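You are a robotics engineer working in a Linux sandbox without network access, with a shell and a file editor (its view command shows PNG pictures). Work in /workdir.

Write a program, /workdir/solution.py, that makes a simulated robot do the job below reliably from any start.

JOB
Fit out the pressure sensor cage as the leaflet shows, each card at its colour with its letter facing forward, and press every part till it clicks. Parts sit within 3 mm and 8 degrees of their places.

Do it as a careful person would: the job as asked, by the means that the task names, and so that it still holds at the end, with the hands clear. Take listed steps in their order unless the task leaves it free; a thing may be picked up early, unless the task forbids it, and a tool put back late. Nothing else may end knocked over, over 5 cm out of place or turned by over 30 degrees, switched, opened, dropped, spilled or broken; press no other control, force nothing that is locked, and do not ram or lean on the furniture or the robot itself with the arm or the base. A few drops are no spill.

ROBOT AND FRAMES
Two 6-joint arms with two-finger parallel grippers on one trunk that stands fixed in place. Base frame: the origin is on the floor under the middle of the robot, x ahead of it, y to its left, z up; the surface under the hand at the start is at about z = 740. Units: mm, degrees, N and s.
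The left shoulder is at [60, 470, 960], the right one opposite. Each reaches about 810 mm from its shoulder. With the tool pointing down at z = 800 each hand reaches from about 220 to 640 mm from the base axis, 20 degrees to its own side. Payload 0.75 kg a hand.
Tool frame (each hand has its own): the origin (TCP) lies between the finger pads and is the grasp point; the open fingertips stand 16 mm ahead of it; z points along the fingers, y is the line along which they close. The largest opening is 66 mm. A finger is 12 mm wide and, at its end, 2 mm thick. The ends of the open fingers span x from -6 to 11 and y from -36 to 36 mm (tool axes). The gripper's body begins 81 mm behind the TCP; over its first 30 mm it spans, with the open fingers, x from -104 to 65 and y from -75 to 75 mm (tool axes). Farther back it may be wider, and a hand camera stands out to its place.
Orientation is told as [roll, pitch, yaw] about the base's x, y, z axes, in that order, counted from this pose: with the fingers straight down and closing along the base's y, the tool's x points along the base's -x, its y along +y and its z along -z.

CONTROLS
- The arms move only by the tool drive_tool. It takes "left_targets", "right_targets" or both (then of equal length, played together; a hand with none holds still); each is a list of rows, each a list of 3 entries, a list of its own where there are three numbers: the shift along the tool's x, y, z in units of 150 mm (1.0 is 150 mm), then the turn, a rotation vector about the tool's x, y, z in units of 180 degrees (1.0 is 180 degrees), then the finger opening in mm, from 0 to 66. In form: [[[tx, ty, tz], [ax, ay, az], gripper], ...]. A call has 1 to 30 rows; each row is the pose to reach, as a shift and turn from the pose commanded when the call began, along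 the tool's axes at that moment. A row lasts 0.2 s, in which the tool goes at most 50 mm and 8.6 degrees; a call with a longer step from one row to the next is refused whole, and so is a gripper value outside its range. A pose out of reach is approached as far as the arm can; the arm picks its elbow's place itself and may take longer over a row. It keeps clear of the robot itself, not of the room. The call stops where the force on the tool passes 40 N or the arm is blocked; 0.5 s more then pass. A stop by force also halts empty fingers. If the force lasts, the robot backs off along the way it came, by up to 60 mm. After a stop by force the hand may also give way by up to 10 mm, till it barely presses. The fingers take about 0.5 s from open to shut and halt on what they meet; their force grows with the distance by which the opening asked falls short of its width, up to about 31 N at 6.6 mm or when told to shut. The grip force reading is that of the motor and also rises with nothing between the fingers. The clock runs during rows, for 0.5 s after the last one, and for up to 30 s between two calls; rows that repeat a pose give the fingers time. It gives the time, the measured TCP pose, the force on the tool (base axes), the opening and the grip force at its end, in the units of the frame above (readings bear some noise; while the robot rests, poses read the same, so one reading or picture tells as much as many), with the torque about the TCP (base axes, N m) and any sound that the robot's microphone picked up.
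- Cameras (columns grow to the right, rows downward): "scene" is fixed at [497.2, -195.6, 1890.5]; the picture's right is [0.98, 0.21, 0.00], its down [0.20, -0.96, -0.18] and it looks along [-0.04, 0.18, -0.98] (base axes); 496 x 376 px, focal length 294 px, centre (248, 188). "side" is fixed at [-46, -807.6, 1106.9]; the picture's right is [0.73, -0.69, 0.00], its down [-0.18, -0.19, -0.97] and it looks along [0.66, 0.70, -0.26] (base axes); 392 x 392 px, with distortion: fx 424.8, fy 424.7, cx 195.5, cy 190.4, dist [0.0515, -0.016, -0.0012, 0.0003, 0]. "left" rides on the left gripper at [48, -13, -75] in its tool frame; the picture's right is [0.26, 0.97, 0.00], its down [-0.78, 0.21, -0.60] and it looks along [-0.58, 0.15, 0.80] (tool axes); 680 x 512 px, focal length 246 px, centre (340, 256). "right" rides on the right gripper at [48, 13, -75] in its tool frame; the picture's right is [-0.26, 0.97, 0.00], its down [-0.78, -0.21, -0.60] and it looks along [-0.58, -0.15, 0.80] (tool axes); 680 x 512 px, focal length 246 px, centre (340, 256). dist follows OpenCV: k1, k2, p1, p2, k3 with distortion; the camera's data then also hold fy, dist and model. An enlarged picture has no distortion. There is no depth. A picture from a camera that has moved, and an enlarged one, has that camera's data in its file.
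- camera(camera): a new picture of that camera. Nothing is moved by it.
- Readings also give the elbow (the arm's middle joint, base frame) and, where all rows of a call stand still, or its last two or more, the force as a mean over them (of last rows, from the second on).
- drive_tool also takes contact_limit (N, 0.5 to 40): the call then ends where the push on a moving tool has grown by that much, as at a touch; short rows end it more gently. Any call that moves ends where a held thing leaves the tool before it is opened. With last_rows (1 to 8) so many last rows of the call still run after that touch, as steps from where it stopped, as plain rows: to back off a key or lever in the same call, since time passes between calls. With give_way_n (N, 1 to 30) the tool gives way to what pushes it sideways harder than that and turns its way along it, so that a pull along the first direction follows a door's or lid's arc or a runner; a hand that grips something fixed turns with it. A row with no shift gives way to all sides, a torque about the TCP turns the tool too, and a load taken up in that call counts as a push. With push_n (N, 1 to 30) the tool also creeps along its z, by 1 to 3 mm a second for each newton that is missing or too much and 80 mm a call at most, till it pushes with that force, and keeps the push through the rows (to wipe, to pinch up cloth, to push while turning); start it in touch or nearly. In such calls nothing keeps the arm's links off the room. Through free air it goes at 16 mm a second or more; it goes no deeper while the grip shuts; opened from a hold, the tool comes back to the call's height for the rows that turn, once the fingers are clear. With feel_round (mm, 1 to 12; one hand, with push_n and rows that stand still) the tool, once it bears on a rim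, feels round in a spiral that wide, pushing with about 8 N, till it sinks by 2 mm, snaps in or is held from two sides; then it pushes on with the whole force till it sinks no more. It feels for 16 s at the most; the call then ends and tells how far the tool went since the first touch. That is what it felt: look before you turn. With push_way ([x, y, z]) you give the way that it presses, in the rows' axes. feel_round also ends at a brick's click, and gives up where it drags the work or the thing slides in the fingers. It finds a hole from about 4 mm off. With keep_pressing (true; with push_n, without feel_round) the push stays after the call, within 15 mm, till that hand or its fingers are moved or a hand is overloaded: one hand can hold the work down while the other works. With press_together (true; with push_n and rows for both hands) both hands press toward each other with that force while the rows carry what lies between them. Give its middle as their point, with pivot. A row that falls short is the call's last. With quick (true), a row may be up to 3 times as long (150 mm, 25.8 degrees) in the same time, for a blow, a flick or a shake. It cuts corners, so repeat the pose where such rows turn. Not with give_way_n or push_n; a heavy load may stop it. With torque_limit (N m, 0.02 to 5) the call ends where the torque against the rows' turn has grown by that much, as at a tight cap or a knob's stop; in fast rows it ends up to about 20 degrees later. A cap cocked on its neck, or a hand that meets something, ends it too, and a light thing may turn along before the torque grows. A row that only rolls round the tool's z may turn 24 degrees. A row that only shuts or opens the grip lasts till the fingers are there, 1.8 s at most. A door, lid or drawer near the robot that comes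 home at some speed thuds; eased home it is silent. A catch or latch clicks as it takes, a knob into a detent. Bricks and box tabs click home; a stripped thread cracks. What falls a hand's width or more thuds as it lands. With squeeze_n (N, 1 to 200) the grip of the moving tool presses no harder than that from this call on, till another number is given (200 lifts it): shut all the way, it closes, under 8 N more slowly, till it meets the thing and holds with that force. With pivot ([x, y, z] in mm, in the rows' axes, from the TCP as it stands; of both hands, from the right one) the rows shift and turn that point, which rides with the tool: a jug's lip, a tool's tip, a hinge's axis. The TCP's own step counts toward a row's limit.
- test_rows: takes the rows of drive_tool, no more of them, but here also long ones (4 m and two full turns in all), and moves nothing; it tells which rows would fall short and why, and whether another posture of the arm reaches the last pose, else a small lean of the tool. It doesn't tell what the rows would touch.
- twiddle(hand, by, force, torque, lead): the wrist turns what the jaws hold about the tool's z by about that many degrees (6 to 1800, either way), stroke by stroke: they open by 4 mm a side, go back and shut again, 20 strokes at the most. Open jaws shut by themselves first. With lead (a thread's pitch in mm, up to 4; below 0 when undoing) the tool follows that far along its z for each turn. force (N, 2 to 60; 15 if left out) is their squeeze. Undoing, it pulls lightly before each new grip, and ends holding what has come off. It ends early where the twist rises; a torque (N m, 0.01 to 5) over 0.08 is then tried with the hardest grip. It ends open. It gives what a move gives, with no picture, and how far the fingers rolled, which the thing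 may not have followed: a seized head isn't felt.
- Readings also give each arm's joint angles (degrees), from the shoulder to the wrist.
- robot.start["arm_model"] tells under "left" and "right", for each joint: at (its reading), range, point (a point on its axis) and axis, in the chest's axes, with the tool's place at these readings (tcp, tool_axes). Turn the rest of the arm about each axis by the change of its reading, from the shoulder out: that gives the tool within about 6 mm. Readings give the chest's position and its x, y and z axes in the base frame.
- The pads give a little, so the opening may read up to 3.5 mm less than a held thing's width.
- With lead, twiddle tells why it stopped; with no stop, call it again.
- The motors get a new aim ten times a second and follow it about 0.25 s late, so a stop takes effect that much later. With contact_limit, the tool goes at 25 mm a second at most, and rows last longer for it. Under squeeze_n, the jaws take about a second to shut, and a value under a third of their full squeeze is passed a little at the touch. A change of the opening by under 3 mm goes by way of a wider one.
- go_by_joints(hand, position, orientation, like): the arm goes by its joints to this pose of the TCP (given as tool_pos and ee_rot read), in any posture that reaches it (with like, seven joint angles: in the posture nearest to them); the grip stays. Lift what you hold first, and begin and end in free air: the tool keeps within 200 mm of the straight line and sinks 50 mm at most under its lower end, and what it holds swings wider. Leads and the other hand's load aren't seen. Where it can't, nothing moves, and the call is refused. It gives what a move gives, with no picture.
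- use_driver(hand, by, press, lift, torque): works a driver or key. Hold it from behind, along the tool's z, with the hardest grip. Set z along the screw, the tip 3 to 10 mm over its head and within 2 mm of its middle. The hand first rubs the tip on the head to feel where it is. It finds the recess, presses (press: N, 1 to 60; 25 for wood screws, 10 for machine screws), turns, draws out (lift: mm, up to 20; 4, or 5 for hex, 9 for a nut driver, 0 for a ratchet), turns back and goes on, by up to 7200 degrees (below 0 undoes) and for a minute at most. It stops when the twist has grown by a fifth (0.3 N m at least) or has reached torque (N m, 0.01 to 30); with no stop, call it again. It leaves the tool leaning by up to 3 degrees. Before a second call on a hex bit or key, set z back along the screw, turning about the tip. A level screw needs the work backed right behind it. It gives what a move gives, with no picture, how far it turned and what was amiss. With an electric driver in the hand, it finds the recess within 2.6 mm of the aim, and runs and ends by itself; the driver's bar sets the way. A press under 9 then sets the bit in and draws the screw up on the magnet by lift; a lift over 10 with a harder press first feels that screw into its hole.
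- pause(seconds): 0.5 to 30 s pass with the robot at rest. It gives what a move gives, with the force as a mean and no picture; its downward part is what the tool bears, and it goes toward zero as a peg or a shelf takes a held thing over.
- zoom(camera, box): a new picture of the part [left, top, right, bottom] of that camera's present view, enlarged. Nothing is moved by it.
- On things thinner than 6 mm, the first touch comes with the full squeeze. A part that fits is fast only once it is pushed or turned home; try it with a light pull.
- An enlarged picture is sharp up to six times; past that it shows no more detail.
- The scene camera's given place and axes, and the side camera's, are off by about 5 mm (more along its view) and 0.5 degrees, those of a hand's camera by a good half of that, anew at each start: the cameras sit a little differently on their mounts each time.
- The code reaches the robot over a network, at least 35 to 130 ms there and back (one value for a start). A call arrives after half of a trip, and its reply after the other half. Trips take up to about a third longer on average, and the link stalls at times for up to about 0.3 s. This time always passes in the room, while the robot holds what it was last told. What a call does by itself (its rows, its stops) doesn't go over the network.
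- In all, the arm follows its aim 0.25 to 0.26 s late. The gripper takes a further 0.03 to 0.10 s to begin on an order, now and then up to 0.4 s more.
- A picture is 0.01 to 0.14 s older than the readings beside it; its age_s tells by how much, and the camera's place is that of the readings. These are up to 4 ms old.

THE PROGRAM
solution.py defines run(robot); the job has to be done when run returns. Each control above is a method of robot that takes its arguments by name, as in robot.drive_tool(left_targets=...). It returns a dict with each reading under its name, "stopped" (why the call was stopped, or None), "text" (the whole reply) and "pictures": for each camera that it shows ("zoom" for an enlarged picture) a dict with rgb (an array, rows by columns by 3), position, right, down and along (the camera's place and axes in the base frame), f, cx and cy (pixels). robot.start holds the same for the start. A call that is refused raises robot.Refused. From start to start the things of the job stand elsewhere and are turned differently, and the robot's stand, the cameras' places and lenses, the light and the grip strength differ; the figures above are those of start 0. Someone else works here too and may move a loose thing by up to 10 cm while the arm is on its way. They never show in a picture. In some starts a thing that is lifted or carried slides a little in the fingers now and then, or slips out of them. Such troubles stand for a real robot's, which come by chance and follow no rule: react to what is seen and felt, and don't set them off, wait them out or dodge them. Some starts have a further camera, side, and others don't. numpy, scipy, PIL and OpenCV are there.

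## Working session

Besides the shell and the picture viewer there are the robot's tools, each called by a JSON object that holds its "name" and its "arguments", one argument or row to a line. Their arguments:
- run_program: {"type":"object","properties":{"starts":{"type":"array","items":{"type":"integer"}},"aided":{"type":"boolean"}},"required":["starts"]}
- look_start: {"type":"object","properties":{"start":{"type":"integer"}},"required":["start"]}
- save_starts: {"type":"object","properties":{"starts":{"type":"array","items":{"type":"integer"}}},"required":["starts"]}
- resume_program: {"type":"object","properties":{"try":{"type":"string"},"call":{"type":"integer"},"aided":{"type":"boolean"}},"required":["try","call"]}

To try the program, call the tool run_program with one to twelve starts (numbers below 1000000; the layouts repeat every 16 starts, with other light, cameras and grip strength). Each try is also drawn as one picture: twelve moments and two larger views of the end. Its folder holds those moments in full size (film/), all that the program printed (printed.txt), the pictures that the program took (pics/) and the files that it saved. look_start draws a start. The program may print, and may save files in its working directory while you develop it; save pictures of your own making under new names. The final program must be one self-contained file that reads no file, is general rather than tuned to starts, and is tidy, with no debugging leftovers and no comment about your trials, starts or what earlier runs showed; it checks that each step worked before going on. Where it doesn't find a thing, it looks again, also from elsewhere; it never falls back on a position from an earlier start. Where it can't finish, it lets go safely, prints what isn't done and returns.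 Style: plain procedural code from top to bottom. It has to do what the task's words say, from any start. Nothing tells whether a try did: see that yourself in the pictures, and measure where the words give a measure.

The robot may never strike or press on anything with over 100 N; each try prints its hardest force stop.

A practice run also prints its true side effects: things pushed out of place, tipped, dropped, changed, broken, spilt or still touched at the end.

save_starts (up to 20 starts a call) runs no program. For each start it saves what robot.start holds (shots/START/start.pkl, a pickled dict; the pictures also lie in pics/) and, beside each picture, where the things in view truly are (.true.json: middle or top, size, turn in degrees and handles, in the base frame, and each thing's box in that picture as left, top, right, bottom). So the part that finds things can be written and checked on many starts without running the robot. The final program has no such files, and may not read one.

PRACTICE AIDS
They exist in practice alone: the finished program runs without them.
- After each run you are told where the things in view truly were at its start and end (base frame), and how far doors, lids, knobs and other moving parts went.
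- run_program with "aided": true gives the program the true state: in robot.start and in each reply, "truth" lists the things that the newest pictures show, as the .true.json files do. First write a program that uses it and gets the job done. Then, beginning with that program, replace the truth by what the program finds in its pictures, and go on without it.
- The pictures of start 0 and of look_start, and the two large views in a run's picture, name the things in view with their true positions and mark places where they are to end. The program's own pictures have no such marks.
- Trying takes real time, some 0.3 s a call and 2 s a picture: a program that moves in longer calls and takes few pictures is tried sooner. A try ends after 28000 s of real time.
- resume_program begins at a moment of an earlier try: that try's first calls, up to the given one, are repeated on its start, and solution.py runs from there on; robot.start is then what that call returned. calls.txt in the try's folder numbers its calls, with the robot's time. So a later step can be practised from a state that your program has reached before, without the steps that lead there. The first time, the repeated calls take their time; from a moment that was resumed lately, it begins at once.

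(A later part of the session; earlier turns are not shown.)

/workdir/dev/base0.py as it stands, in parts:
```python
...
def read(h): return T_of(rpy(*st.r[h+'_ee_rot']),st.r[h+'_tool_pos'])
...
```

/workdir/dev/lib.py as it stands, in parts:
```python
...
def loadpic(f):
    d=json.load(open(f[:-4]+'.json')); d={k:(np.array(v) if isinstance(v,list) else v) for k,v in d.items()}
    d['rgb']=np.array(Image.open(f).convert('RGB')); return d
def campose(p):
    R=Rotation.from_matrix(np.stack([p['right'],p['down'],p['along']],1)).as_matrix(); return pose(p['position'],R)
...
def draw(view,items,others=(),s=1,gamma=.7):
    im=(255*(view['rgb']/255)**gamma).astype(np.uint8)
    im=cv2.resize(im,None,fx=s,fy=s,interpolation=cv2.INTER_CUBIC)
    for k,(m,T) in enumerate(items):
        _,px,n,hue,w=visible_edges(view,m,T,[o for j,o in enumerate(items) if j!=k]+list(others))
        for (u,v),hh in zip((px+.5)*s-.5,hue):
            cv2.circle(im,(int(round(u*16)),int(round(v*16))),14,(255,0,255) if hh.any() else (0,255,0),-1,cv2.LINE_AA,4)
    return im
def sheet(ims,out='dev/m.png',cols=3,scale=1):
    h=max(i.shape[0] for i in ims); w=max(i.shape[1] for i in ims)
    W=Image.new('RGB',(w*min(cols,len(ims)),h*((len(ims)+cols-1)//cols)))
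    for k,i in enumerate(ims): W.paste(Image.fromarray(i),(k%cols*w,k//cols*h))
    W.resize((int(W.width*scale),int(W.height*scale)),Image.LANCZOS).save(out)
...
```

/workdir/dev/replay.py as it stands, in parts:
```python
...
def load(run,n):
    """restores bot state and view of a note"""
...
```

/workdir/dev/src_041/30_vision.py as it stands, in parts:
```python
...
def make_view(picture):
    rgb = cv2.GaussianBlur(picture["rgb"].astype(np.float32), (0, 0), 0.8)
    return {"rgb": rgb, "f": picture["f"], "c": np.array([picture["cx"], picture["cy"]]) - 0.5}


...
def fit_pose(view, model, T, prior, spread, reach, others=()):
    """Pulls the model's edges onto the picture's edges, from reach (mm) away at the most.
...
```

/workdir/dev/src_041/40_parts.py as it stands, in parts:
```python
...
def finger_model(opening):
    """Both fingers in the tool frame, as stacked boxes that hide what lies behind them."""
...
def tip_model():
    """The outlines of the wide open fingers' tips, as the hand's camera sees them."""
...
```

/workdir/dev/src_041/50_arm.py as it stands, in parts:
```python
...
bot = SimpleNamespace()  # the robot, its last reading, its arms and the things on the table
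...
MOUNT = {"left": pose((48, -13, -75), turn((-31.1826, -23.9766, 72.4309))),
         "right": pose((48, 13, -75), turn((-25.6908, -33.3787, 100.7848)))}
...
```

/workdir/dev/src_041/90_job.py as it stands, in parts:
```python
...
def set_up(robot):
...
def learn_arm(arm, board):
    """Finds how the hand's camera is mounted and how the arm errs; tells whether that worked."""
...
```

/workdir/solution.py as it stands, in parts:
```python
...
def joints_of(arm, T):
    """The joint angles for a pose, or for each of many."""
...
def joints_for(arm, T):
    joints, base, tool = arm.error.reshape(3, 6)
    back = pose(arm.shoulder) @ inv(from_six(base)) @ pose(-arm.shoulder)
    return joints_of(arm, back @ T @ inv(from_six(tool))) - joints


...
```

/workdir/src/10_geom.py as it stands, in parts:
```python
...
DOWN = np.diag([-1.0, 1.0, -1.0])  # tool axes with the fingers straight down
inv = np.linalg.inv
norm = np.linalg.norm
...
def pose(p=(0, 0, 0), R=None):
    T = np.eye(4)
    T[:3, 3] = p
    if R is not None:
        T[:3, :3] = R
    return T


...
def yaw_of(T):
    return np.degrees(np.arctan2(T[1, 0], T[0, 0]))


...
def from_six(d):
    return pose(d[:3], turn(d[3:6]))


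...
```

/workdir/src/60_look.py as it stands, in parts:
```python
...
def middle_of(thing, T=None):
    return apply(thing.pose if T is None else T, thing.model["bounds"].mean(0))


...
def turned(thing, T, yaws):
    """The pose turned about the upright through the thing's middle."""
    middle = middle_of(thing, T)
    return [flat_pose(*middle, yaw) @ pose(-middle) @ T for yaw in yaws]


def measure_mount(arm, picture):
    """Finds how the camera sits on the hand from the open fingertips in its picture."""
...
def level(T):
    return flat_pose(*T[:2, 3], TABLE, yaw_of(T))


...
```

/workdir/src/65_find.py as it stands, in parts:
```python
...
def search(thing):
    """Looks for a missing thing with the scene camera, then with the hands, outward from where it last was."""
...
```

View /workdir/dev/m.png

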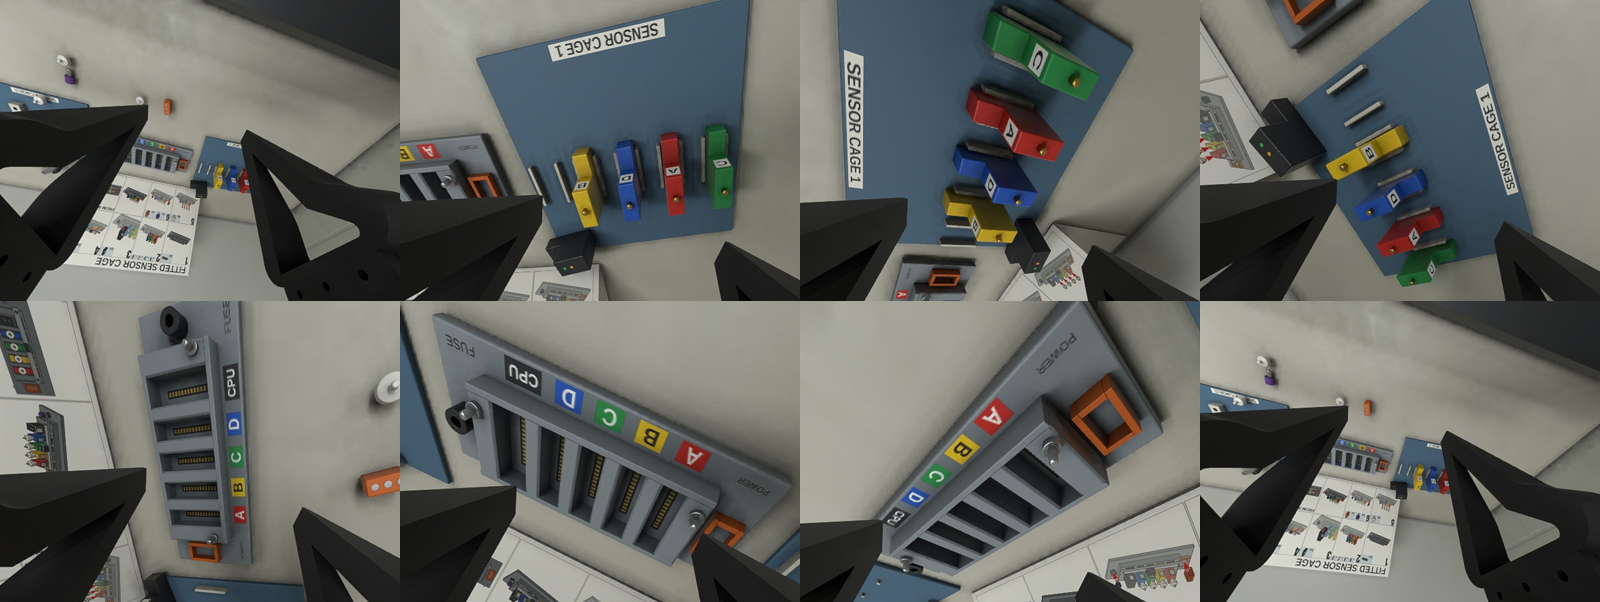

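```bash
cd /workdir; cat dev/lib.py; cat src/50_*.py
```

```text
import glob,json,pickle,os,sys,time
_here='/workdir/dev'
for _f in sorted(glob.glob(_here+'/../src/[0-9]*.py')): exec(compile(open(_f).read(),_f,'exec'))
from PIL import Image
np.set_printoptions(precision=2,suppress=True,linewidth=170)
def loadpic(f):
    d=json.load(open(f[:-4]+'.json')); d={k:(np.array(v) if isinstance(v,list) else v) for k,v in d.items()}
    d['rgb']=np.array(Image.open(f).convert('RGB')); return d
def campose(p):
    R=Rotation.from_matrix(np.stack([p['right'],p['down'],p['along']],1)).as_matrix(); return pose(p['position'],R)
def rpy(r): return Rotation.from_euler('xyz',r,degrees=True).as_matrix()@DOWN
def draw(view,items,others=(),s=1,gamma=.7):
    im=(255*(view['rgb']/255)**gamma).astype(np.uint8)
    im=cv2.resize(im,None,fx=s,fy=s,interpolation=cv2.INTER_CUBIC)
    for k,(m,T) in enumerate(items):
        _,px,n,hue,w=visible_edges(view,m,T,[o for j,o in enumerate(items) if j!=k]+list(others))
        for (u,v),hh in zip((px+.5)*s-.5,hue):
            cv2.circle(im,(int(round(u*16)),int(round(v*16))),14,(255,0,255) if hh.any() else (0,255,0),-1,cv2.LINE_AA,4)
    return im
def sheet(ims,out='dev/m.png',cols=3,scale=1):
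    h=max(i.shape[0] for i in ims); w=max(i.shape[1] for i in ims)
    W=Image.new('RGB',(w*min(cols,len(ims)),h*((len(ims)+cols-1)//cols)))
    for k,i in enumerate(ims): W.paste(Image.fromarray(i),(k%cols*w,k//cols*h))
    W.resize((int(W.width*scale),int(W.height*scale)),Image.LANCZOS).save(out)
def shots(run):
    out=[]
    for tag,r,p,c in pickle.load(open(f'{run}/log.pkl','rb')):
        if 'left_tool_pos' in r: last=r
        if tag=='cam': hand=list(p)[0]
        if p: out.append(dict(file=f"{run}/pics/{r['files'][0]}",hand=hand,kind=list(p)[0],r=last,cmd=c[hand] if hand in c else None,truth=r.get('truth')))
    return out

# ---------------------------------------------------------------- the arms
# Joint angles here are: heading, shoulder, elbow, forearm roll, wrist pitch, wrist roll.

bot = SimpleNamespace()  # the robot, its last reading, its arms and the things on the table
TABLE = 740.0
FLANGE = np.array([-Z, Y, X]).T
MOUNT = {"left": pose((48, -13, -75), turn((-31.1826, -23.9766, 72.4309))),
         "right": pose((48, 13, -75), turn((-25.6908, -33.3787, 100.7848)))}
LENS = {"f": 246.3, "size": np.array([680, 512])}


class Trouble(Exception):
    """A step went wrong in a way that a new look and a new try may mend."""


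def ask(control, **arguments):
    """Calls one of the robot's controls and counts the latches that were heard to take or to let go."""
    try:
        reply = getattr(bot.robot, control)(**arguments)
    except bot.robot.Refused as refusal:
        raise Trouble(f"{control} was refused: {refusal}") from None
    heard = " ".join(re.findall("heard:.*", reply["text"]))
    bot.clicks += len(re.findall("snap|click", heard))
    bot.pops += heard.count("pop")
    return reply


def about(axis, angle):
    c, s = np.cos(np.radians(angle)), np.sin(np.radians(angle))
    i, j = (axis + 1) % 3, (axis + 2) % 3
    R = np.eye(3)
    R[i, i], R[i, j], R[j, i], R[j, j] = c, -s, s, c
    return R


def chain(arm, q):
    """The tool's pose at these joint angles, and a point and the direction of each joint's axis."""
    R, p, points, axes = np.eye(3), arm.shoulder, [], []
    for axis, angle, length in zip((2, 1, 1, 0, 1, 0), q, arm.links):
        points.append(p)
        axes.append(R[:, axis])
        R = R @ about(axis, angle)
        p = p + length * R[:, 0]
    return pose(p, R @ FLANGE), np.array(points), np.array(axes)


def tool_of(arm, q):
    return chain(arm, q)[0]


def joints_of(arm, T):
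    """The joint angles for a pose, or for each of many."""
    _, upper, fore, _, _, hand = arm.links
    d = T[..., :3, 3] - hand * T[..., :3, 2] - arm.shoulder
    span, heading = norm(d, axis=-1), np.arctan2(d[..., 1], d[..., 0])
    elbow = np.arccos(np.clip((span ** 2 - upper ** 2 - fore ** 2) / (2 * upper * fore), -1, 1))
    lift = -np.arcsin(d[..., 2] / span) - np.arctan2(fore * np.sin(elbow), upper + fore * np.cos(elbow))
    W = Rotation.from_euler("zy", -np.stack([heading, lift + elbow], -1)).as_matrix() @ T[..., :3, :3] @ FLANGE.T
    wrist = (np.arctan2(W[..., 1, 0], -W[..., 2, 0]), np.arccos(np.clip(W[..., 0, 0], -1, 1)),
             np.arctan2(W[..., 0, 1], W[..., 0, 2]))
    return np.degrees(np.stack([heading, lift, elbow, *wrist], -1))


def jacobian(arm, q, point):
    """Shift of the point (mm) and turn of the tool (degrees) for a degree of each joint."""
    _, points, axes = chain(arm, q)
    return np.c_[np.radians(np.cross(axes, point - points)), axes].T


def new_arm(name, start):
    spec = start["arm_model"][name]
    points = np.array(spec["point"] + [spec["tcp"]])[[1, 3, 5, 7]]
    upper, fore, hand = norm(np.diff(points, axis=0), axis=1)
    stop = spec["range"][1][1] - spec["at"][1] - np.degrees(np.arcsin((points[1] - points[0])[2] / upper))
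    chest = pose(start["chest position"], np.transpose(start["chest axes"]))
    arm = SimpleNamespace(name=name, shoulder=apply(chest, points[0]), links=(0, upper, fore, 0, 0, hand), stop=stop,
                          mount=MOUNT[name], error=np.zeros(18), sights=[], sag=SAG.copy(), slack=np.zeros(6),
                          opening=66.0, held=None, hold=None, width=0.0, origin=None, clicks=0)
    arm.aim = read_joints(arm)
    return arm


def sensed(arm, key):
    return np.array(bot.reading[f"{arm.name}_{key}"])


def gap_of(arm):
    return float(sensed(arm, "gripper_width"))


def read_joints(arm):
    R = Rotation.from_euler("xyz", sensed(arm, "ee_rot"), degrees=True).as_matrix() @ DOWN
    return joints_of(arm, pose(sensed(arm, "tool_pos"), R))


def true_tool(arm, q, error=None):
    """Where the tool really is at these readings; the error holds joint, shoulder and tool offsets."""
    joints, base, tool = np.reshape(arm.error if error is None else error, (3, 6))
    return pose(arm.shoulder) @ from_six(base) @ pose(-arm.shoulder) @ tool_of(arm, q + joints) @ from_six(tool)


def joints_for(arm, T):
    joints, base, tool = arm.error.reshape(3, 6)
    back = pose(arm.shoulder) @ inv(from_six(base)) @ pose(-arm.shoulder)
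    return joints_of(arm, back @ T @ inv(from_six(tool))) - joints


def tool_pose(arm):
    return true_tool(arm, read_joints(arm))


# ---------------------------------------------------------------- moving
# A joint's aim leads the joint by its sag, which is learnt, and by the slack taken up in its dead band.

PLAY = np.array([0.24, 0.6, 0.2, 0.08, 0.12, 0.18])  # half of each dead band
SAG, SAG_RANGE = np.array([(0.0, -0.6, -0.3, 0.0, 0.0, 0.0), (0.7, 1.3, 1.2, 0.8, 0.8, 0.9)])
STIFFNESS = np.array([1.0, 4.0, 2.6, 1.0, 1.15, 0.2])  # N m for a degree


def touching(arm):
    """Whether the hand feels more force than the joints' friction accounts for."""
    force = sensed(arm, "wrist_force")
    return force[2] > 6 or norm(force) > 12.5


def learn_sag(arm):
    """Reads the sag of a hand at rest; beyond its range, it is the robot's own aim that has changed."""
    seen = arm.sag + 0.8 * (arm.aim - read_joints(arm) - arm.slack - arm.sag)
    arm.sag = np.clip(seen, SAG - SAG_RANGE, SAG + SAG_RANGE)
    arm.aim = arm.aim - (seen - arm.sag)


def drive(arm, aims, free=True, **options):
    """Runs the joints' aims as rows and tells whether all of them ran.

    With free, nothing should hold the hand back, so that the sag can be read from where it ends.
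    """
    path = [arm.aim]
    for aim in aims:
        step = to_six(inv(tool_of(arm, path[-1])) @ tool_of(arm, aim))
        path += list(np.linspace(path[-1], aim, 2 + int(max(norm(step[:3]) / 44, norm(step[3:]) / 7.5)))[1:])
    while len(path) > 1:
        start = inv(tool_of(arm, path[0]))
        steps = np.array([to_six(start @ tool_of(arm, q)) for q in path[1:31]])
        count = int(np.sum(np.cumprod(norm(steps[:, 3:], axis=1) < 160)))
        rows = [[list(d[:3] / 150), list(d[3:] / 180), float(arm.opening)] for d in steps[:count]]
        bot.reading = ask("drive_tool", **{arm.name + "_targets": rows}, **options)
        for change in np.diff(path[:count + 1], axis=0):
            arm.slack = np.clip(arm.slack + change, -PLAY, PLAY)
        path = path[count:]
        arm.aim = path[0]
        cut_short = bot.reading["stopped"] or "out of reach" in bot.reading["text"]
        if cut_short:
            arm.aim, arm.slack = read_joints(arm) + arm.sag, np.zeros(6)
        if arm.held is not None and gap_of(arm) < arm.width - 5:
            raise Trouble(f"the {arm.held.name} slipped")
        if free and bot.reading["stopped"]:
            raise Trouble(f"the {arm.name} hand was stopped on its way")
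        if cut_short:
            return False
    if free and not touching(arm):
        learn_sag(arm)
    return True


def aim_for(arm, q, change):
    return q + arm.sag + np.clip(change / 0.08, -1, 1) * PLAY


def between(arm, q, goal, part):
    """Joint angles on the way from q to the goal, with the tool on a straight line."""
    start, end = tool_of(arm, q)[:3, 3], tool_of(arm, goal)[:3, 3]
    return joints_of(arm, pose(start + part * (end - start), tool_of(arm, q + part * (goal - q))[:3, :3]))


def move(arm, *poses, speed=190, rest=1, **options):
    """Takes the tool through the poses in straight lines (speed in mm a second)."""
    aims, q = [], read_joints(arm)
    for T in poses:
        goal = joints_for(arm, T)
        length = norm(tool_of(arm, goal)[:3, 3] - tool_of(arm, q)[:3, 3])
        count = int(max(length / (0.2 * speed), np.abs(goal - q).max() / 6.5)) + 1
        way = [q] + [between(arm, q, goal, k / count) for k in range(1, count)] + [goal]
        aims += [aim_for(arm, b, b - a) for a, b in zip(way, way[1:])]
        q = goal
    return drive(arm, aims + aims[-1:] * rest, **options)


def nudge(arm, T, point, **options):
    """One small step toward the pose, most exact at the point (tool frame)."""
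    q, now = read_joints(arm), tool_pose(arm)
    miss = np.r_[apply(T, point) - apply(now, point), turn_of(T @ inv(now))]
    weight = np.array([6, 6, 2.5, 2, 2, 3])
    J = jacobian(arm, q + arm.error[:6], apply(now, point)) * weight[:, None]
    change = np.linalg.solve(J.T @ J + np.diag([3, 3, 3, 1, 1, 1]), J.T @ (miss * weight))
    return drive(arm, [aim_for(arm, q + change, change)], **options)


def miss_of(arm, T, point):
    return apply(tool_pose(arm), point) - apply(T, point)


def settle(arm, T, point, across, height=1.5, tries=6):
    """Nudges till the point is within so many mm of where the pose puts it, across and in height."""
    for _ in range(tries):
        miss = miss_of(arm, T, point)
        if norm(miss[:2]) < across and abs(miss[2]) < height and norm(turn_of(T @ inv(tool_pose(arm)))) < 1.0:
            return True
        if touching(arm) or not nudge(arm, T, point):
            break
    return False


def set_opening(arm, opening, rows=2, **options):
    arm.opening = opening
    return drive(arm, [arm.aim] * rows, free=False, **options)


def push(arm, point, force, toward=None):
    """Leans on the point (tool frame) with a force (N, base axes), each joint by its share.

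    With toward (joint angles), the dead bands are taken up for a slide to there.
    """
    q = read_joints(arm)
    torque = np.degrees(jacobian(arm, q, apply(tool_of(arm, q), point))[:3].T @ force) / 1000
    return drive(arm, [aim_for(arm, q + torque / STIFFNESS, torque if toward is None else toward - q)] * 2, free=False)


def arc_of(arm, point):
    """How the point (tool frame) moves for a degree of the shoulder."""
    return jacobian(arm, read_joints(arm) + arm.error[:6], apply(tool_pose(arm), point))[:3, 1]


def dip(arm, point, depth):
    """Lowers the point by the shoulder alone, along a known arc and with a few newtons at most; gives how far it sank."""
    before, change = apply(tool_pose(arm), point)[2], np.eye(6)[1] * depth / -arc_of(arm, point)[2]
    drive(arm, [aim_for(arm, read_joints(arm) + change, change)], free=False)
    return before - apply(tool_pose(arm), point)[2]
```

```bash
cd /workdir; cat src/30_*.py
```

```text
# ---------------------------------------------------------------- fitting models to pictures
# A view is a picture with its lens; poses of things are given in the camera's frame here.


def make_view(picture):
    rgb = cv2.GaussianBlur(picture["rgb"].astype(np.float32), (0, 0), 0.8)
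    return {"rgb": rgb, "f": picture["f"], "c": np.array([picture["cx"], picture["cy"]]) - 0.5}


def project(view, points):
    return view["c"] + view["f"] * points[..., :2] / np.maximum(points[..., 2:], 1.0)


def visible_edges(view, model, T, others=()):
    """Edge samples of the model at T that show in the view: points (model frame), pixels, normals, hues, weights."""
    points, out, hue, weight = outline(model, inv(T)[:3, 3])
    in_camera = apply(T, points)
    pixels = project(view, in_camera)
    normals = unit(project(view, apply(T, points + 0.01 * out)) - pixels)
    height, width = view["rgb"].shape[:2]
    seen = np.all((pixels > 4) & (pixels < (width - 5, height - 5)), 1) & (in_camera[:, 2] > 15)
    for other, place in others:
        back = inv(place)
        nearer = in_camera[seen] - 0.5 * unit(in_camera[seen])
        seen[seen] = ~hidden_by(other, apply(back, nearer), back[:3, 3])
    return points[seen], pixels[seen], normals[seen], hue[seen], weight[seen]


def edge_peaks(view, pixels, normals, hue, reach):
    """Offsets (pixels, along the normals) and strengths (0 to 1) of the edges near each sample."""
    steps = np.arange(-reach - 2, reach + 3, dtype=np.float32)
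    profile = 0
    for side in (-1.3, 0, 1.3):
        at = pixels[:, None] + steps[:, None] * normals[:, None] + side * (normals[:, None, ::-1] * (1, -1))
        profile = profile + cv2.remap(view["rgb"], at.astype(np.float32), None, cv2.INTER_LINEAR,
                                      borderMode=cv2.BORDER_REPLICATE) / 3
    outer, inner = profile[:, 2:], profile[:, :-2]
    change = (inner - outer) / (0.5 * (inner + outer) + 25)
    tinted = norm(hue, axis=1)[:, None] > 0
    strength = np.where(tinted, 1.5 * np.einsum("nlc,nc->nl", change, hue), norm(change, axis=2) / 1.7)
    sharp = norm(inner - outer, axis=2)
    before, middle, after = sharp[:, :-2], sharp[:, 1:-1], sharp[:, 2:]
    peak = (middle >= before) & (middle > after)
    offsets = steps[2:-2] + np.where(peak, 0.5 * (before - after) / np.minimum(before - 2 * middle + after, -1e-6), 0)
    strength = np.maximum(strength[:, 1:-1] - 0.008, 0) * peak
    return offsets, strength / (strength + 0.06)


def pixel_jacobian(view, T, points, normals):
    """How each sample moves along its normal for a small shift and turn in the model's frame."""
    p = apply(T, points)
    along = view["f"] / p[:, 2:] * np.c_[normals, -np.sum(normals * p[:, :2], 1) / p[:, 2]] @ T[:3, :3]
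    return np.c_[along, np.radians(np.cross(points, along))]


def fit_pose(view, model, T, prior, spread, reach, others=()):
    """Pulls the model's edges onto the picture's edges, from reach (mm) away at the most.

    The pose is held near the prior by its covariance (spread). Gives the pose, the information matrix
    of the picture alone, the share of edges that were found, their weight, and the evidence, which grows with both.
    """
    stiffness = inv(spread)
    for stage in (1.0, 0.45, 0.2, 0.0):
        points, pixels, normals, hue, weight = visible_edges(view, model, T, others)
        if len(points) < 6:
            return SimpleNamespace(pose=T, information=np.zeros((6, 6)), share=0.0, weight=0.0, evidence=-np.inf)
        scale = view["f"] / np.median(apply(T, points)[:, 2])
        finest = max(0.8, 0.16 * scale)
        width = max(finest, 0.5 * stage * reach * scale)
        offsets, strength = edge_peaks(view, pixels, normals, hue, int(2.5 * width) + 2)
        for shrink in (1.0, 1.0, 0.8, 0.65, 0.5):
            now = np.sum((project(view, apply(T, points)) - pixels) * normals, 1)
            sigma = max(finest, width * shrink)
            gaps = offsets - now[:, None]
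            likely = strength * np.exp(-0.5 * (gaps / sigma) ** 2)
            mass = likely.sum(1)
            gap = np.sum(likely * gaps, 1) / (mass + 1e-9)
            trust = weight * mass / (mass + 0.25) / (6 * max(sigma, 0.25 * scale) ** 2)
            J = pixel_jacobian(view, T, points, normals)
            information = J.T @ (trust[:, None] * J)
            pull = J.T @ (trust * gap) - stiffness @ to_six(inv(prior) @ T)
            T = T @ from_six(np.linalg.solve(information + stiffness, pull))
    total = weight.sum()
    share = weight @ np.minimum(likely.max(1) / 0.3, 1) / total * min(1, len(points) / 40)
    return SimpleNamespace(pose=T, information=information, share=share, weight=total, evidence=(share - 0.55) * total)


def likeliest(fits):
    return max(fits, key=lambda fit: fit.evidence)


def response_maps(view, hues, shrink):
    """Edge strength for each hue and each of 16 directions, on a reduced picture."""
    small = cv2.resize(view["rgb"], None, fx=1 / shrink, fy=1 / shrink, interpolation=cv2.INTER_AREA)
    logs = np.log(small + 25)
    gx, gy = (cv2.Sobel(logs, cv2.CV_32F, *d, scale=0.25) for d in ((1, 0), (0, 1)))
    maps = {}
    for key, hue in enumerate(hues):
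        a, b = (1.5 * g @ hue.astype(np.float32) if hue.any() else g.mean(2) for g in (gx, gy))
        size = np.hypot(a, b) + 1e-6
        for k in range(16):
            along = -(a * np.float32(np.cos(k * np.pi / 8)) + b * np.float32(np.sin(k * np.pi / 8))) / size
            along = np.maximum(along, 0) if hue.any() else np.abs(along)
            value = along ** 6 * size / (size + 0.08)
            maps[key, k] = cv2.GaussianBlur(cv2.dilate(value, np.ones((2, 2), np.uint8)), (3, 3), 0.7)
    return maps


def search_pose(view, model, guesses, span, others, grain):
    """Slides each guess (base frame) on its level by up to span mm, to where it suits the picture; gives the best first."""
    camera, centre = view["pose"], model["bounds"].mean(0)
    scale = view["f"] / max(apply(inv(camera) @ guesses[0], centre)[2], 20)
    shrink = max(1.0, grain * scale)
    reach = int(span * scale / shrink) + 1
    hues = np.unique(np.vstack([PLAIN, model["rows"][:, 13:16]]), axis=0)
    maps = {key: np.pad(m, reach + 1, constant_values=0.1) for key, m in response_maps(view, hues, shrink).items()}
    away = np.hypot(*np.mgrid[-reach:reach + 1, -reach:reach + 1]) / reach
    results = []
    for guess, T in zip(guesses, inv(camera) @ guesses):
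        _, pixels, normals, hue, weight = visible_edges(view, model, T, others)
        if len(pixels) < 8:
            continue
        chosen = slice(None, None, len(pixels) // 400 + 1)
        cells = ((pixels[chosen] + 0.5) / shrink).astype(int) + 1
        bins = np.round(np.arctan2(normals[chosen, 1], normals[chosen, 0]) * 8 / np.pi).astype(int) % 16
        keys = np.argmin(norm(hue[chosen, None] - hues, axis=2), 1)
        score = np.zeros(away.shape, np.float32)
        for (u, v), k, key, w in zip(cells, bins, keys, weight[chosen]):
            score += np.float32(w) * maps[key, k][v:v + 2 * reach + 1, u:u + 2 * reach + 1]
        score *= (1 - 0.1 * away ** 2) / weight[chosen].sum()
        row, column = np.unravel_index(score.argmax(), score.shape)
        middle = apply(T, centre)
        shift = np.array([column - reach, row - reach, 0]) * shrink * middle[2] / view["f"]
        before, after = np.array([middle, middle + shift]) @ camera[:3, :3].T
        results.append((score.max() * weight.sum() ** 0.4, pose(after * before[2] / after[2] - before) @ guess))
    return [T for _, T in sorted(results, key=lambda pair: -pair[0])]
```

```bash
cd /workdir; cat > dev/c162.py <<'E'
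exec(open('dev/lib.py').read())
set_up(SimpleNamespace(start=pickle.load(open('shots/2/start.pkl','rb'))))
for run in ('041_start162','042_start162'):
    for arm in bot.arms:
        arm.mount=MOUNT[arm.name]
        p=loadpic(f'runs/{run}/pics/000_{arm.name}.png')
        view, given = make_view(p), inv(MOUNT[arm.name])
        spread = np.diag([2.5, 2.5, 3, 0.2, 0.2, 0.2]) ** 2
        starts = [given @ pose(d) for d in product(range(-9, 10, 3), range(-9, 10, 3), range(-8, 9, 4))]
        fits = sorted((fit_pose(view, tip_model(), T, given, spread, 2.5) for T in starts), key=lambda fit: -fit.share)
        seen=[]
        for f in fits:
            d=(inv(f.pose)-MOUNT[arm.name])[:3,3]
            if all(norm(d-e)>.7 for e in seen):
                seen.append(d); print(run,arm.name,round(f.share,3),d)
            if len(seen)>3: break
E
OMP_NUM_THREADS=1 python dev/c162.py; cmp runs/041_start162/pics/000_left.png runs/042_start162/pics/000_left.png; for n in 004_scene 020_zoom 022_zoom 025_zoom 027_zoom 030_zoom 032_zoom; do cat runs/041_start162/pics/$n.json; echo; cat runs/042_start162/pics/$n.json; echo; done
```

```text
041_start162 left 1.0 [-1.32  2.76  1.77]
041_start162 left 0.722 [-4.36  5.65  8.52]
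041_start162 left 0.707 [-0.86  2.09  0.16]
041_start162 left 0.565 [ 0.77  0.56 -3.02]
041_start162 right 0.985 [1.02 2.5  0.37]
041_start162 right 0.984 [0.47 2.39 0.9 ]
041_start162 right 0.773 [-1.54 -0.01  5.3 ]
041_start162 right 0.705 [-0.41  2.76  3.26]
042_start162 left 1.0 [-1.32  2.76  1.77]
042_start162 left 0.722 [-4.36  5.65  8.51]
042_start162 left 0.707 [-0.87  2.1   0.19]
042_start162 left 0.565 [ 0.77  0.56 -3.02]
042_start162 right 1.0 [0.47 2.39 0.88]
042_start162 right 0.985 [1.01 2.5  0.38]
042_start162 right 0.773 [-1.54 -0.01  5.3 ]
042_start162 right 0.705 [-0.41  2.76  3.25]
runs/041_start162/pics/000_left.png runs/042_start162/pics/000_left.png differ: byte 61949, line 243
{"position": [267.7, 98.2, 1869.1], "right": [-0.4167, -0.909, 0.0], "down": [-0.87, 0.3988, -0.29], "along": [0.2636, -0.1208, -0.957], "f": 409.8, "cx": 248.0, "cy": 188.0, "age_s": 0.099}
{"position": [267.7, 98.2, 1869.1], "right": [-0.4167, -0.909, 0.0], "down": [-0.87, 0.3988, -0.29], "along": [0.2636, -0.1208, -0.957], "f": 409.8, "cx": 248.0, "cy": 188.0, "age_s": 0.046}
{"position": [465.4, 298.4, 1087.6], "right": [0.1297, 0.9913, -0.0224], "down": [0.7492, -0.0833, 0.6571], "along": [0.6495, -0.1021, -0.7535], "f": 458.5, "cx": 406.1, "cy": 476.6, "age_s": 0.025}
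{"position": [466.6, 298.0, 1085.9], "right": [0.1356, 0.9905, -0.0219], "down": [0.7505, -0.0883, 0.6549], "along": [0.6468, -0.1053, -0.7554], "f": 456.3, "cx": 405.8, "cy": 474.3, "age_s": 0.047}
{"position": [455.4, 388.7, 1011.5], "right": [0.8644, 0.4015, 0.3025], "down": [0.0154, -0.6226, 0.7824], "along": [0.5025, -0.6717, -0.5444], "f": 465.3, "cx": 348.5, "cy": 483.7, "age_s": 0.046}
{"position": [447.3, 403.1, 1010.2], "right": [0.8752, 0.3984, 0.2742], "down": [0.0416, -0.627, 0.7779], "along": [0.4819, -0.6694, -0.5654], "f": 467.0, "cx": 349.5, "cy": 485.5, "age_s": 0.024}
{"position": [448.5, 202.7, 1031.9], "right": [-0.8923, 0.3863, -0.2336], "down": [0.1895, 0.7902, 0.5829], "along": [0.4097, 0.4758, -0.7782], "f": 420.3, "cx": 382.7, "cy": 436.9, "age_s": 0.018}
{"position": [451.7, 222.8, 1037.2], "right": [-0.9016, 0.3741, -0.2173], "down": [0.1857, 0.7881, 0.5869], "along": [0.3908, 0.4887, -0.78], "f": 421.7, "cx": 385.4, "cy": 438.4, "age_s": 0.027}
{"position": [454.0, -37.9, 1008.8], "right": [-0.9359, 0.1177, -0.3322], "down": [-0.0241, 0.919, 0.3935], "along": [0.3515, 0.3763, -0.8572], "f": 391.6, "cx": 388.5, "cy": 407.1, "age_s": 0.016}
{"position": [453.3, -12.2, 1002.5], "right": [-0.9171, 0.1061, -0.3843], "down": [-0.0258, 0.9461, 0.323], "along": [0.3977, 0.3062, -0.8649], "f": 417.5, "cx": 390.0, "cy": 434.0, "age_s": 0.021}
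{"position": [444.5, 29.0, 951.0], "right": [-0.2301, 0.9107, -0.343], "down": [0.5772, 0.4115, 0.7054], "along": [0.7835, -0.0356, -0.6203], "f": 467.8, "cx": 364.7, "cy": 462.1, "age_s": 0.042}
{"position": [438.1, 34.8, 953.3], "right": [-0.2253, 0.9161, -0.3317], "down": [0.5882, 0.3993, 0.7033], "along": [0.7768, -0.0367, -0.6287], "f": 474.0, "cx": 362.1, "cy": 463.9, "age_s": 0.027}
{"position": [439.6, 140.0, 934.5], "right": [0.7507, 0.66, 0.0295], "down": [0.2076, -0.2781, 0.9378], "along": [0.6271, -0.6979, -0.3458], "f": 514.7, "cx": 324.3, "cy": 535.0, "age_s": 0.037}
{"position": [442.1, 144.2, 931.0], "right": [0.7493, 0.6609, 0.0417], "down": [0.2004, -0.2863, 0.937], "along": [0.6312, -0.6938, -0.3469], "f": 513.7, "cx": 323.3, "cy": 534.0, "age_s": 0.035}
```

```bash
cd /workdir; cat > dev/c162.py <<'E'
exec(open('dev/lib.py').read())
run=sys.argv[1]
set_up(SimpleNamespace(start=pickle.load(open('shots/2/start.pkl','rb'))))
arm=bot.arms[0]
measure_mount(arm,loadpic(f'runs/{run}/pics/000_left.png'))
files=sorted(glob.glob(f'runs/{run}/pics/*.png'))
queue=[f for f in files if not os.path.basename(f).startswith('000')]
def ask(control,**kw):
    f=queue.pop(0); p=loadpic(f); return {'pictures':{('zoom' if 'zoom' in f else 'scene'):p}}
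def make_way_for(a): pass
def travel(arm,T,*a):
    p=loadpic(queue[0]); T=campose(p)@inv(MOUNT['left'])
    bot.reading={**bot.reading,'left_tool_pos':T[:3,3],'left_ee_rot':Rotation.from_matrix(T[:3,:3]@DOWN.T).as_euler('xyz',degrees=True)}
bot.reading={**bot.reading,'left_tool_pos':[100,600,1100],'right_tool_pos':[100,-600,1100]}
ims=[]
_fr=fit_resting
def fit_resting(view,thing,*a):
    f=_fr(view,thing,*a)
    if view['covers']:
        print(thing.name,round(f.share,2),f.pose[:3,3],round(yaw_of(f.pose),1),'was',thing.pose[:3,3],round(yaw_of(thing.pose),1))
        ims.append(draw(view,[(thing.model,inv(view['pose'])@f.pose)]))
    return f
_as=add_sight
def add_sight(*a): r=_as(*a); print('   misfit',round(r,1),arm.error[:6]); return r
for k in range(int(sys.argv[2])):
    print(learn_arm(arm,bot.boards[0]),[ (t.pose[:3,3],yaw_of(t.pose)) for t in bot.things[:3] if t.pose is not None])
sheet(ims[:6],scale=.75)
E
OMP_NUM_THREADS=1 python dev/c162.py 041_start162 4
```

```text
parts board 0.97 [570.24 267.   736.59] 2.2 was [587.12 250.65 740.  ] 2.4
   misfit 0.3 [-1.05  0.47 -1.01  0.27 -1.41 -1.03]
parts board 0.99 [589.13 249.4  740.03] 2.5 was [586.69 251.5  739.95] 2.3
   misfit 0.3 [-1.07  0.55 -0.81  0.64 -1.88 -1.04]
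parts board 1.0 [587.22 252.95 739.52] 2.4 was [587.3  251.34 739.64] 2.3
   misfit 0.3 [-1.18  0.68 -0.8   0.81 -2.02 -1.15]
cage 0.94 [583.63 -50.95 738.18] -1.9 was [588.99 -52.36 740.  ] -1.8
   misfit 0.7 [-0.86  0.55 -0.42  0.93 -2.14 -0.83]
cage 0.92 [587.15 -51.64 739.83] -1.9 was [587.59 -51.36 739.8 ] -1.9
   misfit 1.2 [-0.72  0.72 -0.55  0.95 -2.12 -0.65]
cage 0.93 [588.62 -52.22 739.81] -2.0 was [587.85 -51.44 739.88] -1.9
   misfit 1.1 [-0.66  0.68 -0.24  0.93 -2.34 -0.58]
True [(array([588.79, -51.62, 739.89]), np.float64(-1.9768641131394995)), (array([587.09, 251.56, 739.9 ]), np.float64(2.3524304451849174)), (array([ 582.07, -361.62,  740.  ]), np.float64(-0.3277573922322631))]Traceback (most recent call last):
  File "/workdir/dev/c162.py", line 26, in <module>
    print(learn_arm(arm,bot.boards[0]),[ (t.pose[:3,3],yaw_of(t.pose)) for t in bot.things[:3] if t.pose is not None])
          ~~~~~~~~~^^^^^^^^^^^^^^^^^^^
  File "/workdir/dev/../src/90_job.py", line 26, in learn_arm
    if calibrate(arm, board):
       ~~~~~~~~~^^^^^^^^^^^^
  File "/workdir/dev/../src/60_look.py", line 167, in calibrate
    view = hand_view(arm, corners_of(thing), margin)
  File "/workdir/dev/../src/60_look.py", line 41, in hand_view
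    view = zoom_on(arm.name, {**LENS, "pose": tool_pose(arm) @ arm.mount}, points, margin)
  File "/workdir/dev/../src/60_look.py", line 37, in zoom_on
    return {**make_view(reply["pictures"].get("zoom") or reply["pictures"][camera]), "pose": lens["pose"], "covers": []}
                                                         ~~~~~~~~~~~~~~~~~^^^^^^^^
KeyError: 'left'
```

View /workdir/dev/m.png

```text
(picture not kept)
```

```bash
cd /workdir; cat > dev/c162.py <<'E'
exec(open('dev/lib.py').read())
run=sys.argv[1]
set_up(SimpleNamespace(start=pickle.load(open('shots/2/start.pkl','rb'))))
arm=bot.arms[0]
measure_mount(arm,loadpic(f'runs/{run}/pics/000_left.png'))
files=sorted(glob.glob(f'runs/{run}/pics/*.png'))
queue=[f for f in files if not os.path.basename(f).startswith('000')]
def ask(control,**kw):
    f=queue.pop(0); p=loadpic(f)
    if kw['camera']=='left':
        s=246.3/p['f']; print('   box',kw.get('box'),'real',np.round([340-p['cx']*s,256-p['cy']*s,340+(680-p['cx'])*s,256+(512-p['cy'])*s],1))
    return {'pictures':{('zoom' if 'zoom' in f else 'scene'):p}}
def make_way_for(a): pass
def travel(arm,T0,*a):
    p=loadpic(queue[0]); T=campose(p)@inv(MOUNT['left'])
    print('   planned',joints_for(arm,T0),'real',joints_of(arm,T))
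    bot.reading={**bot.reading,'left_tool_pos':T[:3,3],'left_ee_rot':Rotation.from_matrix(T[:3,:3]@DOWN.T).as_euler('xyz',degrees=True)}
bot.reading={**bot.reading,'left_tool_pos':[100,600,1100],'right_tool_pos':[100,-600,1100]}
ims=[]
_fr=fit_resting
def fit_resting(view,thing,*a):
    f=_fr(view,thing,*a)
    if view['covers']:
        print(thing.name,round(f.share,2),f.pose[:3,3],round(yaw_of(f.pose),1),'was',thing.pose[:3,3],round(yaw_of(thing.pose),1))
    return f
_as=add_sight
def add_sight(*a):
    r=_as(*a) if len(sys.argv)<3 else 0; print('   misfit',round(r,1),arm.error[:6]); return r
print(learn_arm(arm,bot.boards[0]))
E
export OMP_NUM_THREADS=1; python dev/c162.py 041_start162; echo; python dev/c162.py 041_start162 noadd; echo; python dev/c162.py 042_start162; diff runs/041_start162/solution.py dev/solution_041.py && echo same
```

```text
   planned [-21.36 -54.91  53.79  -0.11  86.13   1.24] real [-21.3  -54.36  52.99  -0.2   86.75   0.96]
   box [121, 0, 486, 274] real [121.8  -0.  487.1 275. ]
parts board 0.97 [570.24 267.   736.59] 2.2 was [587.12 250.65 740.  ] 2.4
   misfit 0.3 [-1.05  0.47 -1.01  0.27 -1.41 -1.03]
   planned [-14.48 -72.39  94.92  -4.69  44.96  70.75] real [-16.19 -71.29  92.87  -4.26  43.33  69.08]
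   box [139, 0, 494, 267] real [155.5  -0.  515.5 271. ]
parts board 0.99 [589.13 249.4  740.03] 2.5 was [586.69 251.5  739.95] 2.3
   misfit 0.3 [-1.07  0.55 -0.81  0.64 -1.88 -1.04]
   planned [-26.3  -62.55  75.88   0.78  63.95 -79.17] real [-28.89 -61.68  76.35   1.65  61.89 -81.27]
   box [116, 0, 529, 311] real [115.7  -0.  514.2 300. ]
parts board 1.0 [587.22 252.95 739.52] 2.4 was [587.3  251.34 739.64] 2.3
   misfit 0.3 [-1.18  0.68 -0.8   0.81 -2.02 -1.15]
   planned [ -47.16  -38.52   48.01    1.69   52.88 -113.45] real [ -49.53  -30.22   30.21    4.06   67.66 -116.27]
   box [100, 0, 500, 301] real [ 95.6  -0.  523.3 322. ]
cage 0.94 [583.63 -50.95 738.18] -1.9 was [588.99 -52.36 740.  ] -1.8
   misfit 0.7 [-0.86  0.55 -0.42  0.93 -2.14 -0.83]
   planned [-44.63 -33.87  43.84  -0.13  57.34 -45.21] real [-44.69 -31.87  40.75   0.32  57.86 -46.28]
   box [155, 2, 522, 278] real [148.   12.7 506.  282.3]
cage 0.92 [587.15 -51.64 739.83] -1.9 was [587.59 -51.36 739.8 ] -1.9
   misfit 1.2 [-0.72  0.72 -0.55  0.95 -2.12 -0.65]
   planned [-40.7  -48.55  73.48  -4.19  32.36  26.26] real [-41.   -48.49  72.7   -5.16  32.86  26.54]
   box [195, 0, 516, 242] real [184.8  -0.  510.2 245. ]
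cage 0.93 [588.62 -52.22 739.81] -2.0 was [587.85 -51.44 739.88] -1.9
   misfit 1.1 [-0.66  0.68 -0.24  0.93 -2.34 -0.58]
True

   planned [-21.36 -54.91  53.79  -0.11  86.13   1.24] real [-21.3  -54.36  52.99  -0.2   86.75   0.96]
   box [121, 0, 486, 274] real [121.8  -0.  487.1 275. ]
parts board 0.97 [570.24 267.   736.59] 2.2 was [587.12 250.65 740.  ] 2.4
   misfit 0 [0. 0. 0. 0. 0. 0.]
   planned [-16.14 -71.62  93.74  -3.99  43.09  68.77] real [-16.19 -71.29  92.87  -4.26  43.33  69.08]
   box [153, 0, 513, 271] real [155.5  -0.  515.5 271. ]
parts board 0.61 [574.76 242.27 730.57] 2.5 was [587.12 250.65 740.  ] 2.4
   misfit 0 [0. 0. 0. 0. 0. 0.]
   planned [-27.65 -61.74  74.4    1.48  62.4  -80.57] real [-28.89 -61.68  76.35   1.65  61.89 -81.27]
   box [98, 0, 508, 308] real [115.7  -0.  514.2 300. ]
parts board 0.92 [572.69 270.11 733.65] 2.6 was [587.12 250.65 740.  ] 2.4
   misfit 0 [0. 0. 0. 0. 0. 0.]
   planned [ -48.46  -37.57   46.34    2.45   51.31 -114.85] real [ -49.53  -30.22   30.21    4.06   67.66 -116.27]
   box [83, 0, 495, 310] real [ 95.6  -0.  523.3 322. ]
cage 0.94 [580.38 -28.62 731.84] -1.7 was [588.99 -52.36 740.  ] -1.8
   misfit 0 [0. 0. 0. 0. 0. 0.]
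   planned [-45.81 -31.86  39.95   0.59  56.92 -46.39] real [-44.69 -31.87  40.75   0.32  57.86 -46.28]
   box [98, 0, 515, 314] real [148.   12.7 506.  282.3]
cage 0.92 [581.38 -30.06 732.29] -1.7 was [588.99 -52.36 740.  ] -1.8
   misfit 0 [0. 0. 0. 0. 0. 0.]
   planned [-42.09 -47.27  71.07  -2.82  31.25  24.5 ] real [-41.   -48.49  72.7   -5.16  32.86  26.54]
   box [161, 0, 529, 277] real [184.8  -0.  510.2 245. ]
cage 0.53 [578.32 -24.02 735.07] -1.8 was [588.99 -52.36 740.  ] -1.8
False

   planned [-21.36 -54.92  53.79  -0.11  86.13   1.24] real [-21.31 -53.97  52.71  -0.23  86.81   1.28]
   box [121, 0, 487, 276] real [121.   -0.  488.  276.3]
parts board 0.97 [570.37 266.92 736.7 ] 2.2 was [587.11 250.65 740.  ] 2.4
   misfit 0.3 [-1.05  0.47 -1.01  0.27 -1.41 -1.03]
   planned [-14.49 -72.4   94.93  -4.69  44.95  70.76] real [-14.3  -72.51  94.58  -5.56  45.02  71.64]
   box [155, 0, 514, 270] real [155.7  -0.1 514.3 270. ]
parts board 0.98 [589.21 249.76 740.63] 2.5 was [586.67 251.5  739.95] 2.3
   misfit 0.3 [-1.1   0.48 -0.83  0.72 -1.78 -1.05]
   planned [-26.27 -62.63  75.96   0.73  63.91 -79.16] real [-26.42 -62.92  77.05   1.28  63.36 -79.52]
   box [115, 0, 511, 298] real [114.9  -0.1 512.1 299. ]
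parts board 0.99 [587.45 252.99 739.77] 2.4 was [587.17 251.42 739.78] 2.3
   misfit 0.3 [-1.23  0.54 -0.71  0.87 -1.98 -1.17]
   planned [ -47.13  -38.46   47.91    1.67   52.95 -113.44] real [ -47.52  -38.22   47.62    2.25   53.12 -113.75]
   box [110, 0, 512, 303] real [109.9  -0.  511.1 302. ]
cage 0.94 [583.91 -51.5  738.9 ] -1.9 was [588.99 -52.37 740.  ] -1.8
   misfit 0.6 [-0.84  0.6  -0.63  0.94 -1.99 -0.79]
   planned [-44.63 -33.79  43.6   -0.15  57.51 -45.24] real [-44.7  -33.77  43.78   0.06  57.54 -45.68]
   box [151, 14, 505, 280] real [151.8  14.9 505.2 281. ]
cage 0.92 [587.55 -51.75 740.01] -2.0 was [587.77 -51.49 739.84] -1.9
   misfit 1.2 [-0.8   0.82 -0.73  0.99 -2.01 -0.74]
   planned [-40.69 -48.56  73.41  -4.16  32.41  26.24] real [-40.62 -48.37  73.21  -4.44  32.2   26.58]
   box [185, 0, 511, 246] real [185.   -0.  511.  245.5]
cage 0.94 [588.16 -52.47 739.41] -2.1 was [587.83 -51.71 739.94] -2.0
   misfit 1.2 [-0.66  0.83 -0.43  0.94 -2.25 -0.57]
True
same
```

```bash
cd /workdir; cat > dev/c162b.py <<'E'
exec(open('dev/lib.py').read())
run='041_start162'
set_up(SimpleNamespace(start=pickle.load(open('shots/2/start.pkl','rb'))))
arm=bot.arms[0]
measure_mount(arm,loadpic(f'runs/{run}/pics/000_left.png'))
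files=sorted(glob.glob(f'runs/{run}/pics/*.png'))
queue=[f for f in files if not os.path.basename(f).startswith('000')]
def ask(control,**kw):
    f=queue.pop(0); p=loadpic(f)
    return {'pictures':{('zoom' if 'zoom' in f else 'scene'):p}}
def make_way_for(a): pass
bot.reading={**bot.reading,'left_tool_pos':[100,600,1100],'right_tool_pos':[100,-600,1100]}
search(bot.cage)
print([(t.name[:6],None if t.pose is None else middle_of(t).round()) for t in bot.things])
board=bot.boards[0]; rng=np.random.default_rng(0); ims=[]
for n in (20,51,82,113,22,53,84,115):
    p=loadpic(f'runs/{run}/pics/{n:03d}_zoom.png'); T=campose(p)@inv(MOUNT['left'])
    view={**make_view(p),'pose':T@arm.mount,'covers':[(finger_model(66),inv(arm.mount))]}
    out=[]
    for k in range(8):
        P=board.pose@from_six(np.r_[rng.normal(0,.5,3),0,0,rng.normal(0,.1)]*(k>0))
        f=fit_resting(view,board,turned(board,level(P),(0,-3,3,-6,6)),50,15,4)
        out.append((round(float(f.share),2),f.pose[:3,3].round().astype(int).tolist()))
        if f.share<.7 and len(ims)<6 and n in(20,51,22): ims.append(draw(view,[(board.model,inv(view['pose'])@f.pose)]))
    print(n,out)
sheet(ims,scale=.75)
E
export OMP_NUM_THREADS=1; python dev/c162b.py; grep -n "def board_model" -A22 src/40_*.py
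```

```text
[('cage', array([589., -52., 766.])), ('parts ', array([587., 251., 750.])), ('parts ', array([ 582., -362.,  753.])), ('red ca', array([593., 300., 784.])), ('yellow', array([597., 201., 784.])), ('green ', array([591., 350., 784.])), ('blue c', array([595., 250., 784.])), ('black ', array([690., 151., 780.])), ('lock b', array([ 752., -376.,  756.])), ('filter', array([ 358., -254.,  757.])), ('filter', array([ 471., -335.,  765.])), ('filter', array([ 671., -529.,  750.])), ('filter', array([405., -85., 757.])), ('termin', array([402., -11., 758.])), ('fuse c', array([ 394., -257.,  749.]))]
20 [(0.97, [570, 267, 737]), (0.97, [570, 267, 737]), (0.97, [570, 267, 737]), (0.96, [570, 267, 737]), (0.97, [570, 267, 737]), (0.97, [570, 267, 737]), (0.97, [570, 267, 737]), (0.97, [570, 267, 737])]
51 [(0.97, [570, 267, 736]), (0.96, [570, 267, 736]), (0.96, [570, 267, 736]), (0.96, [570, 267, 736]), (0.54, [564, 266, 740]), (0.96, [570, 267, 736]), (0.44, [561, 270, 747]), (0.96, [570, 267, 736])]
82 [(0.98, [570, 267, 736]), (0.56, [565, 266, 740]), (0.56, [565, 266, 740]), (0.98, [570, 267, 736]), (0.57, [565, 266, 740]), (0.98, [570, 267, 736]), (0.98, [570, 267, 736]), (0.97, [570, 267, 736])]
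113 [(0.55, [564, 266, 740]), (0.55, [564, 267, 740]), (0.55, [564, 266, 740]), (0.97, [570, 267, 737]), (0.54, [564, 266, 740]), (0.54, [564, 266, 740]), (0.53, [564, 266, 740]), (0.54, [564, 266, 740])]
22 [(0.61, [575, 242, 731]), (0.61, [575, 242, 729]), (0.68, [575, 245, 729]), (0.62, [575, 242, 729]), (0.67, [575, 245, 729]), (0.62, [575, 242, 731]), (0.61, [575, 242, 728]), (0.62, [575, 242, 729])]
53 [(0.43, [572, 241, 739]), (0.65, [575, 243, 729]), (0.75, [575, 246, 730]), (0.75, [575, 246, 730]), (0.63, [575, 243, 730]), (0.7, [575, 246, 729]), (0.65, [575, 243, 729]), (0.73, [575, 246, 730])]
84 [(0.62, [575, 242, 729]), (0.72, [575, 245, 730]), (0.61, [575, 242, 729]), (0.69, [575, 245, 729]), (0.61, [575, 242, 731]), (0.61, [575, 242, 731]), (0.61, [575, 242, 729]), (0.68, [575, 245, 729])]
115 [(0.68, [575, 245, 729]), (0.69, [575, 245, 729]), (0.62, [575, 242, 729]), (0.73, [575, 245, 729]), (0.71, [575, 245, 729]), (0.71, [575, 245, 729]), (0.69, [575, 245, 729]), (0.68, [575, 245, 729])]
66:def board_model(side):
67-    """The left board (side 1) has rails for the cards, the right one pegs and a block."""
68-    model = new_model(5.0)
69-    add_box(model, (-120, 120), (-130, 130), (0, BOARD_TOP), rounding=1.0, hue=HUE["board"])
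70-    add_label(model, (-110.5, 0, BOARD_TOP + 0.1), 6.2 * X, 55 * Y, weight=0.5)
71-    if side > 0:
72-        for y in (113, 87, 63, 37, 13, -13, -37, -63, -85, -119):
73-            add_box(model, (-14, 34), (y - 2, y + 2), (BOARD_TOP, 20), edges=False)
74-    else:
75-        add_box(model, (-77, -53), (-67, -43), (BOARD_TOP, 26), edges=False)
76-        for y in (90, 30, -30, -90):
77-            add_box(model, (2.5, 7.5), (y - 2.5, y + 2.5), (BOARD_TOP, 15), edges=False)
78-    return finish_model(model)
79-
80-
81-# The parts' frames: at the middle of the foot, with the axes that they have in the cage.
82-
83-
84-def card_model(colour):
85-    model = new_model(2.0)
86-    half, look = (13, {"hue": DARK, "rounding": 2.2}) if colour == "black" else (9, {"hue": HUE[colour], "rounding": 1.7})
87-    add_box(model, (-34, 34), (-half, half), (0, 26), **look)
88-    add_box(model, (-10, 34), (-half, half), (18, CARD_TOP), **look)
```

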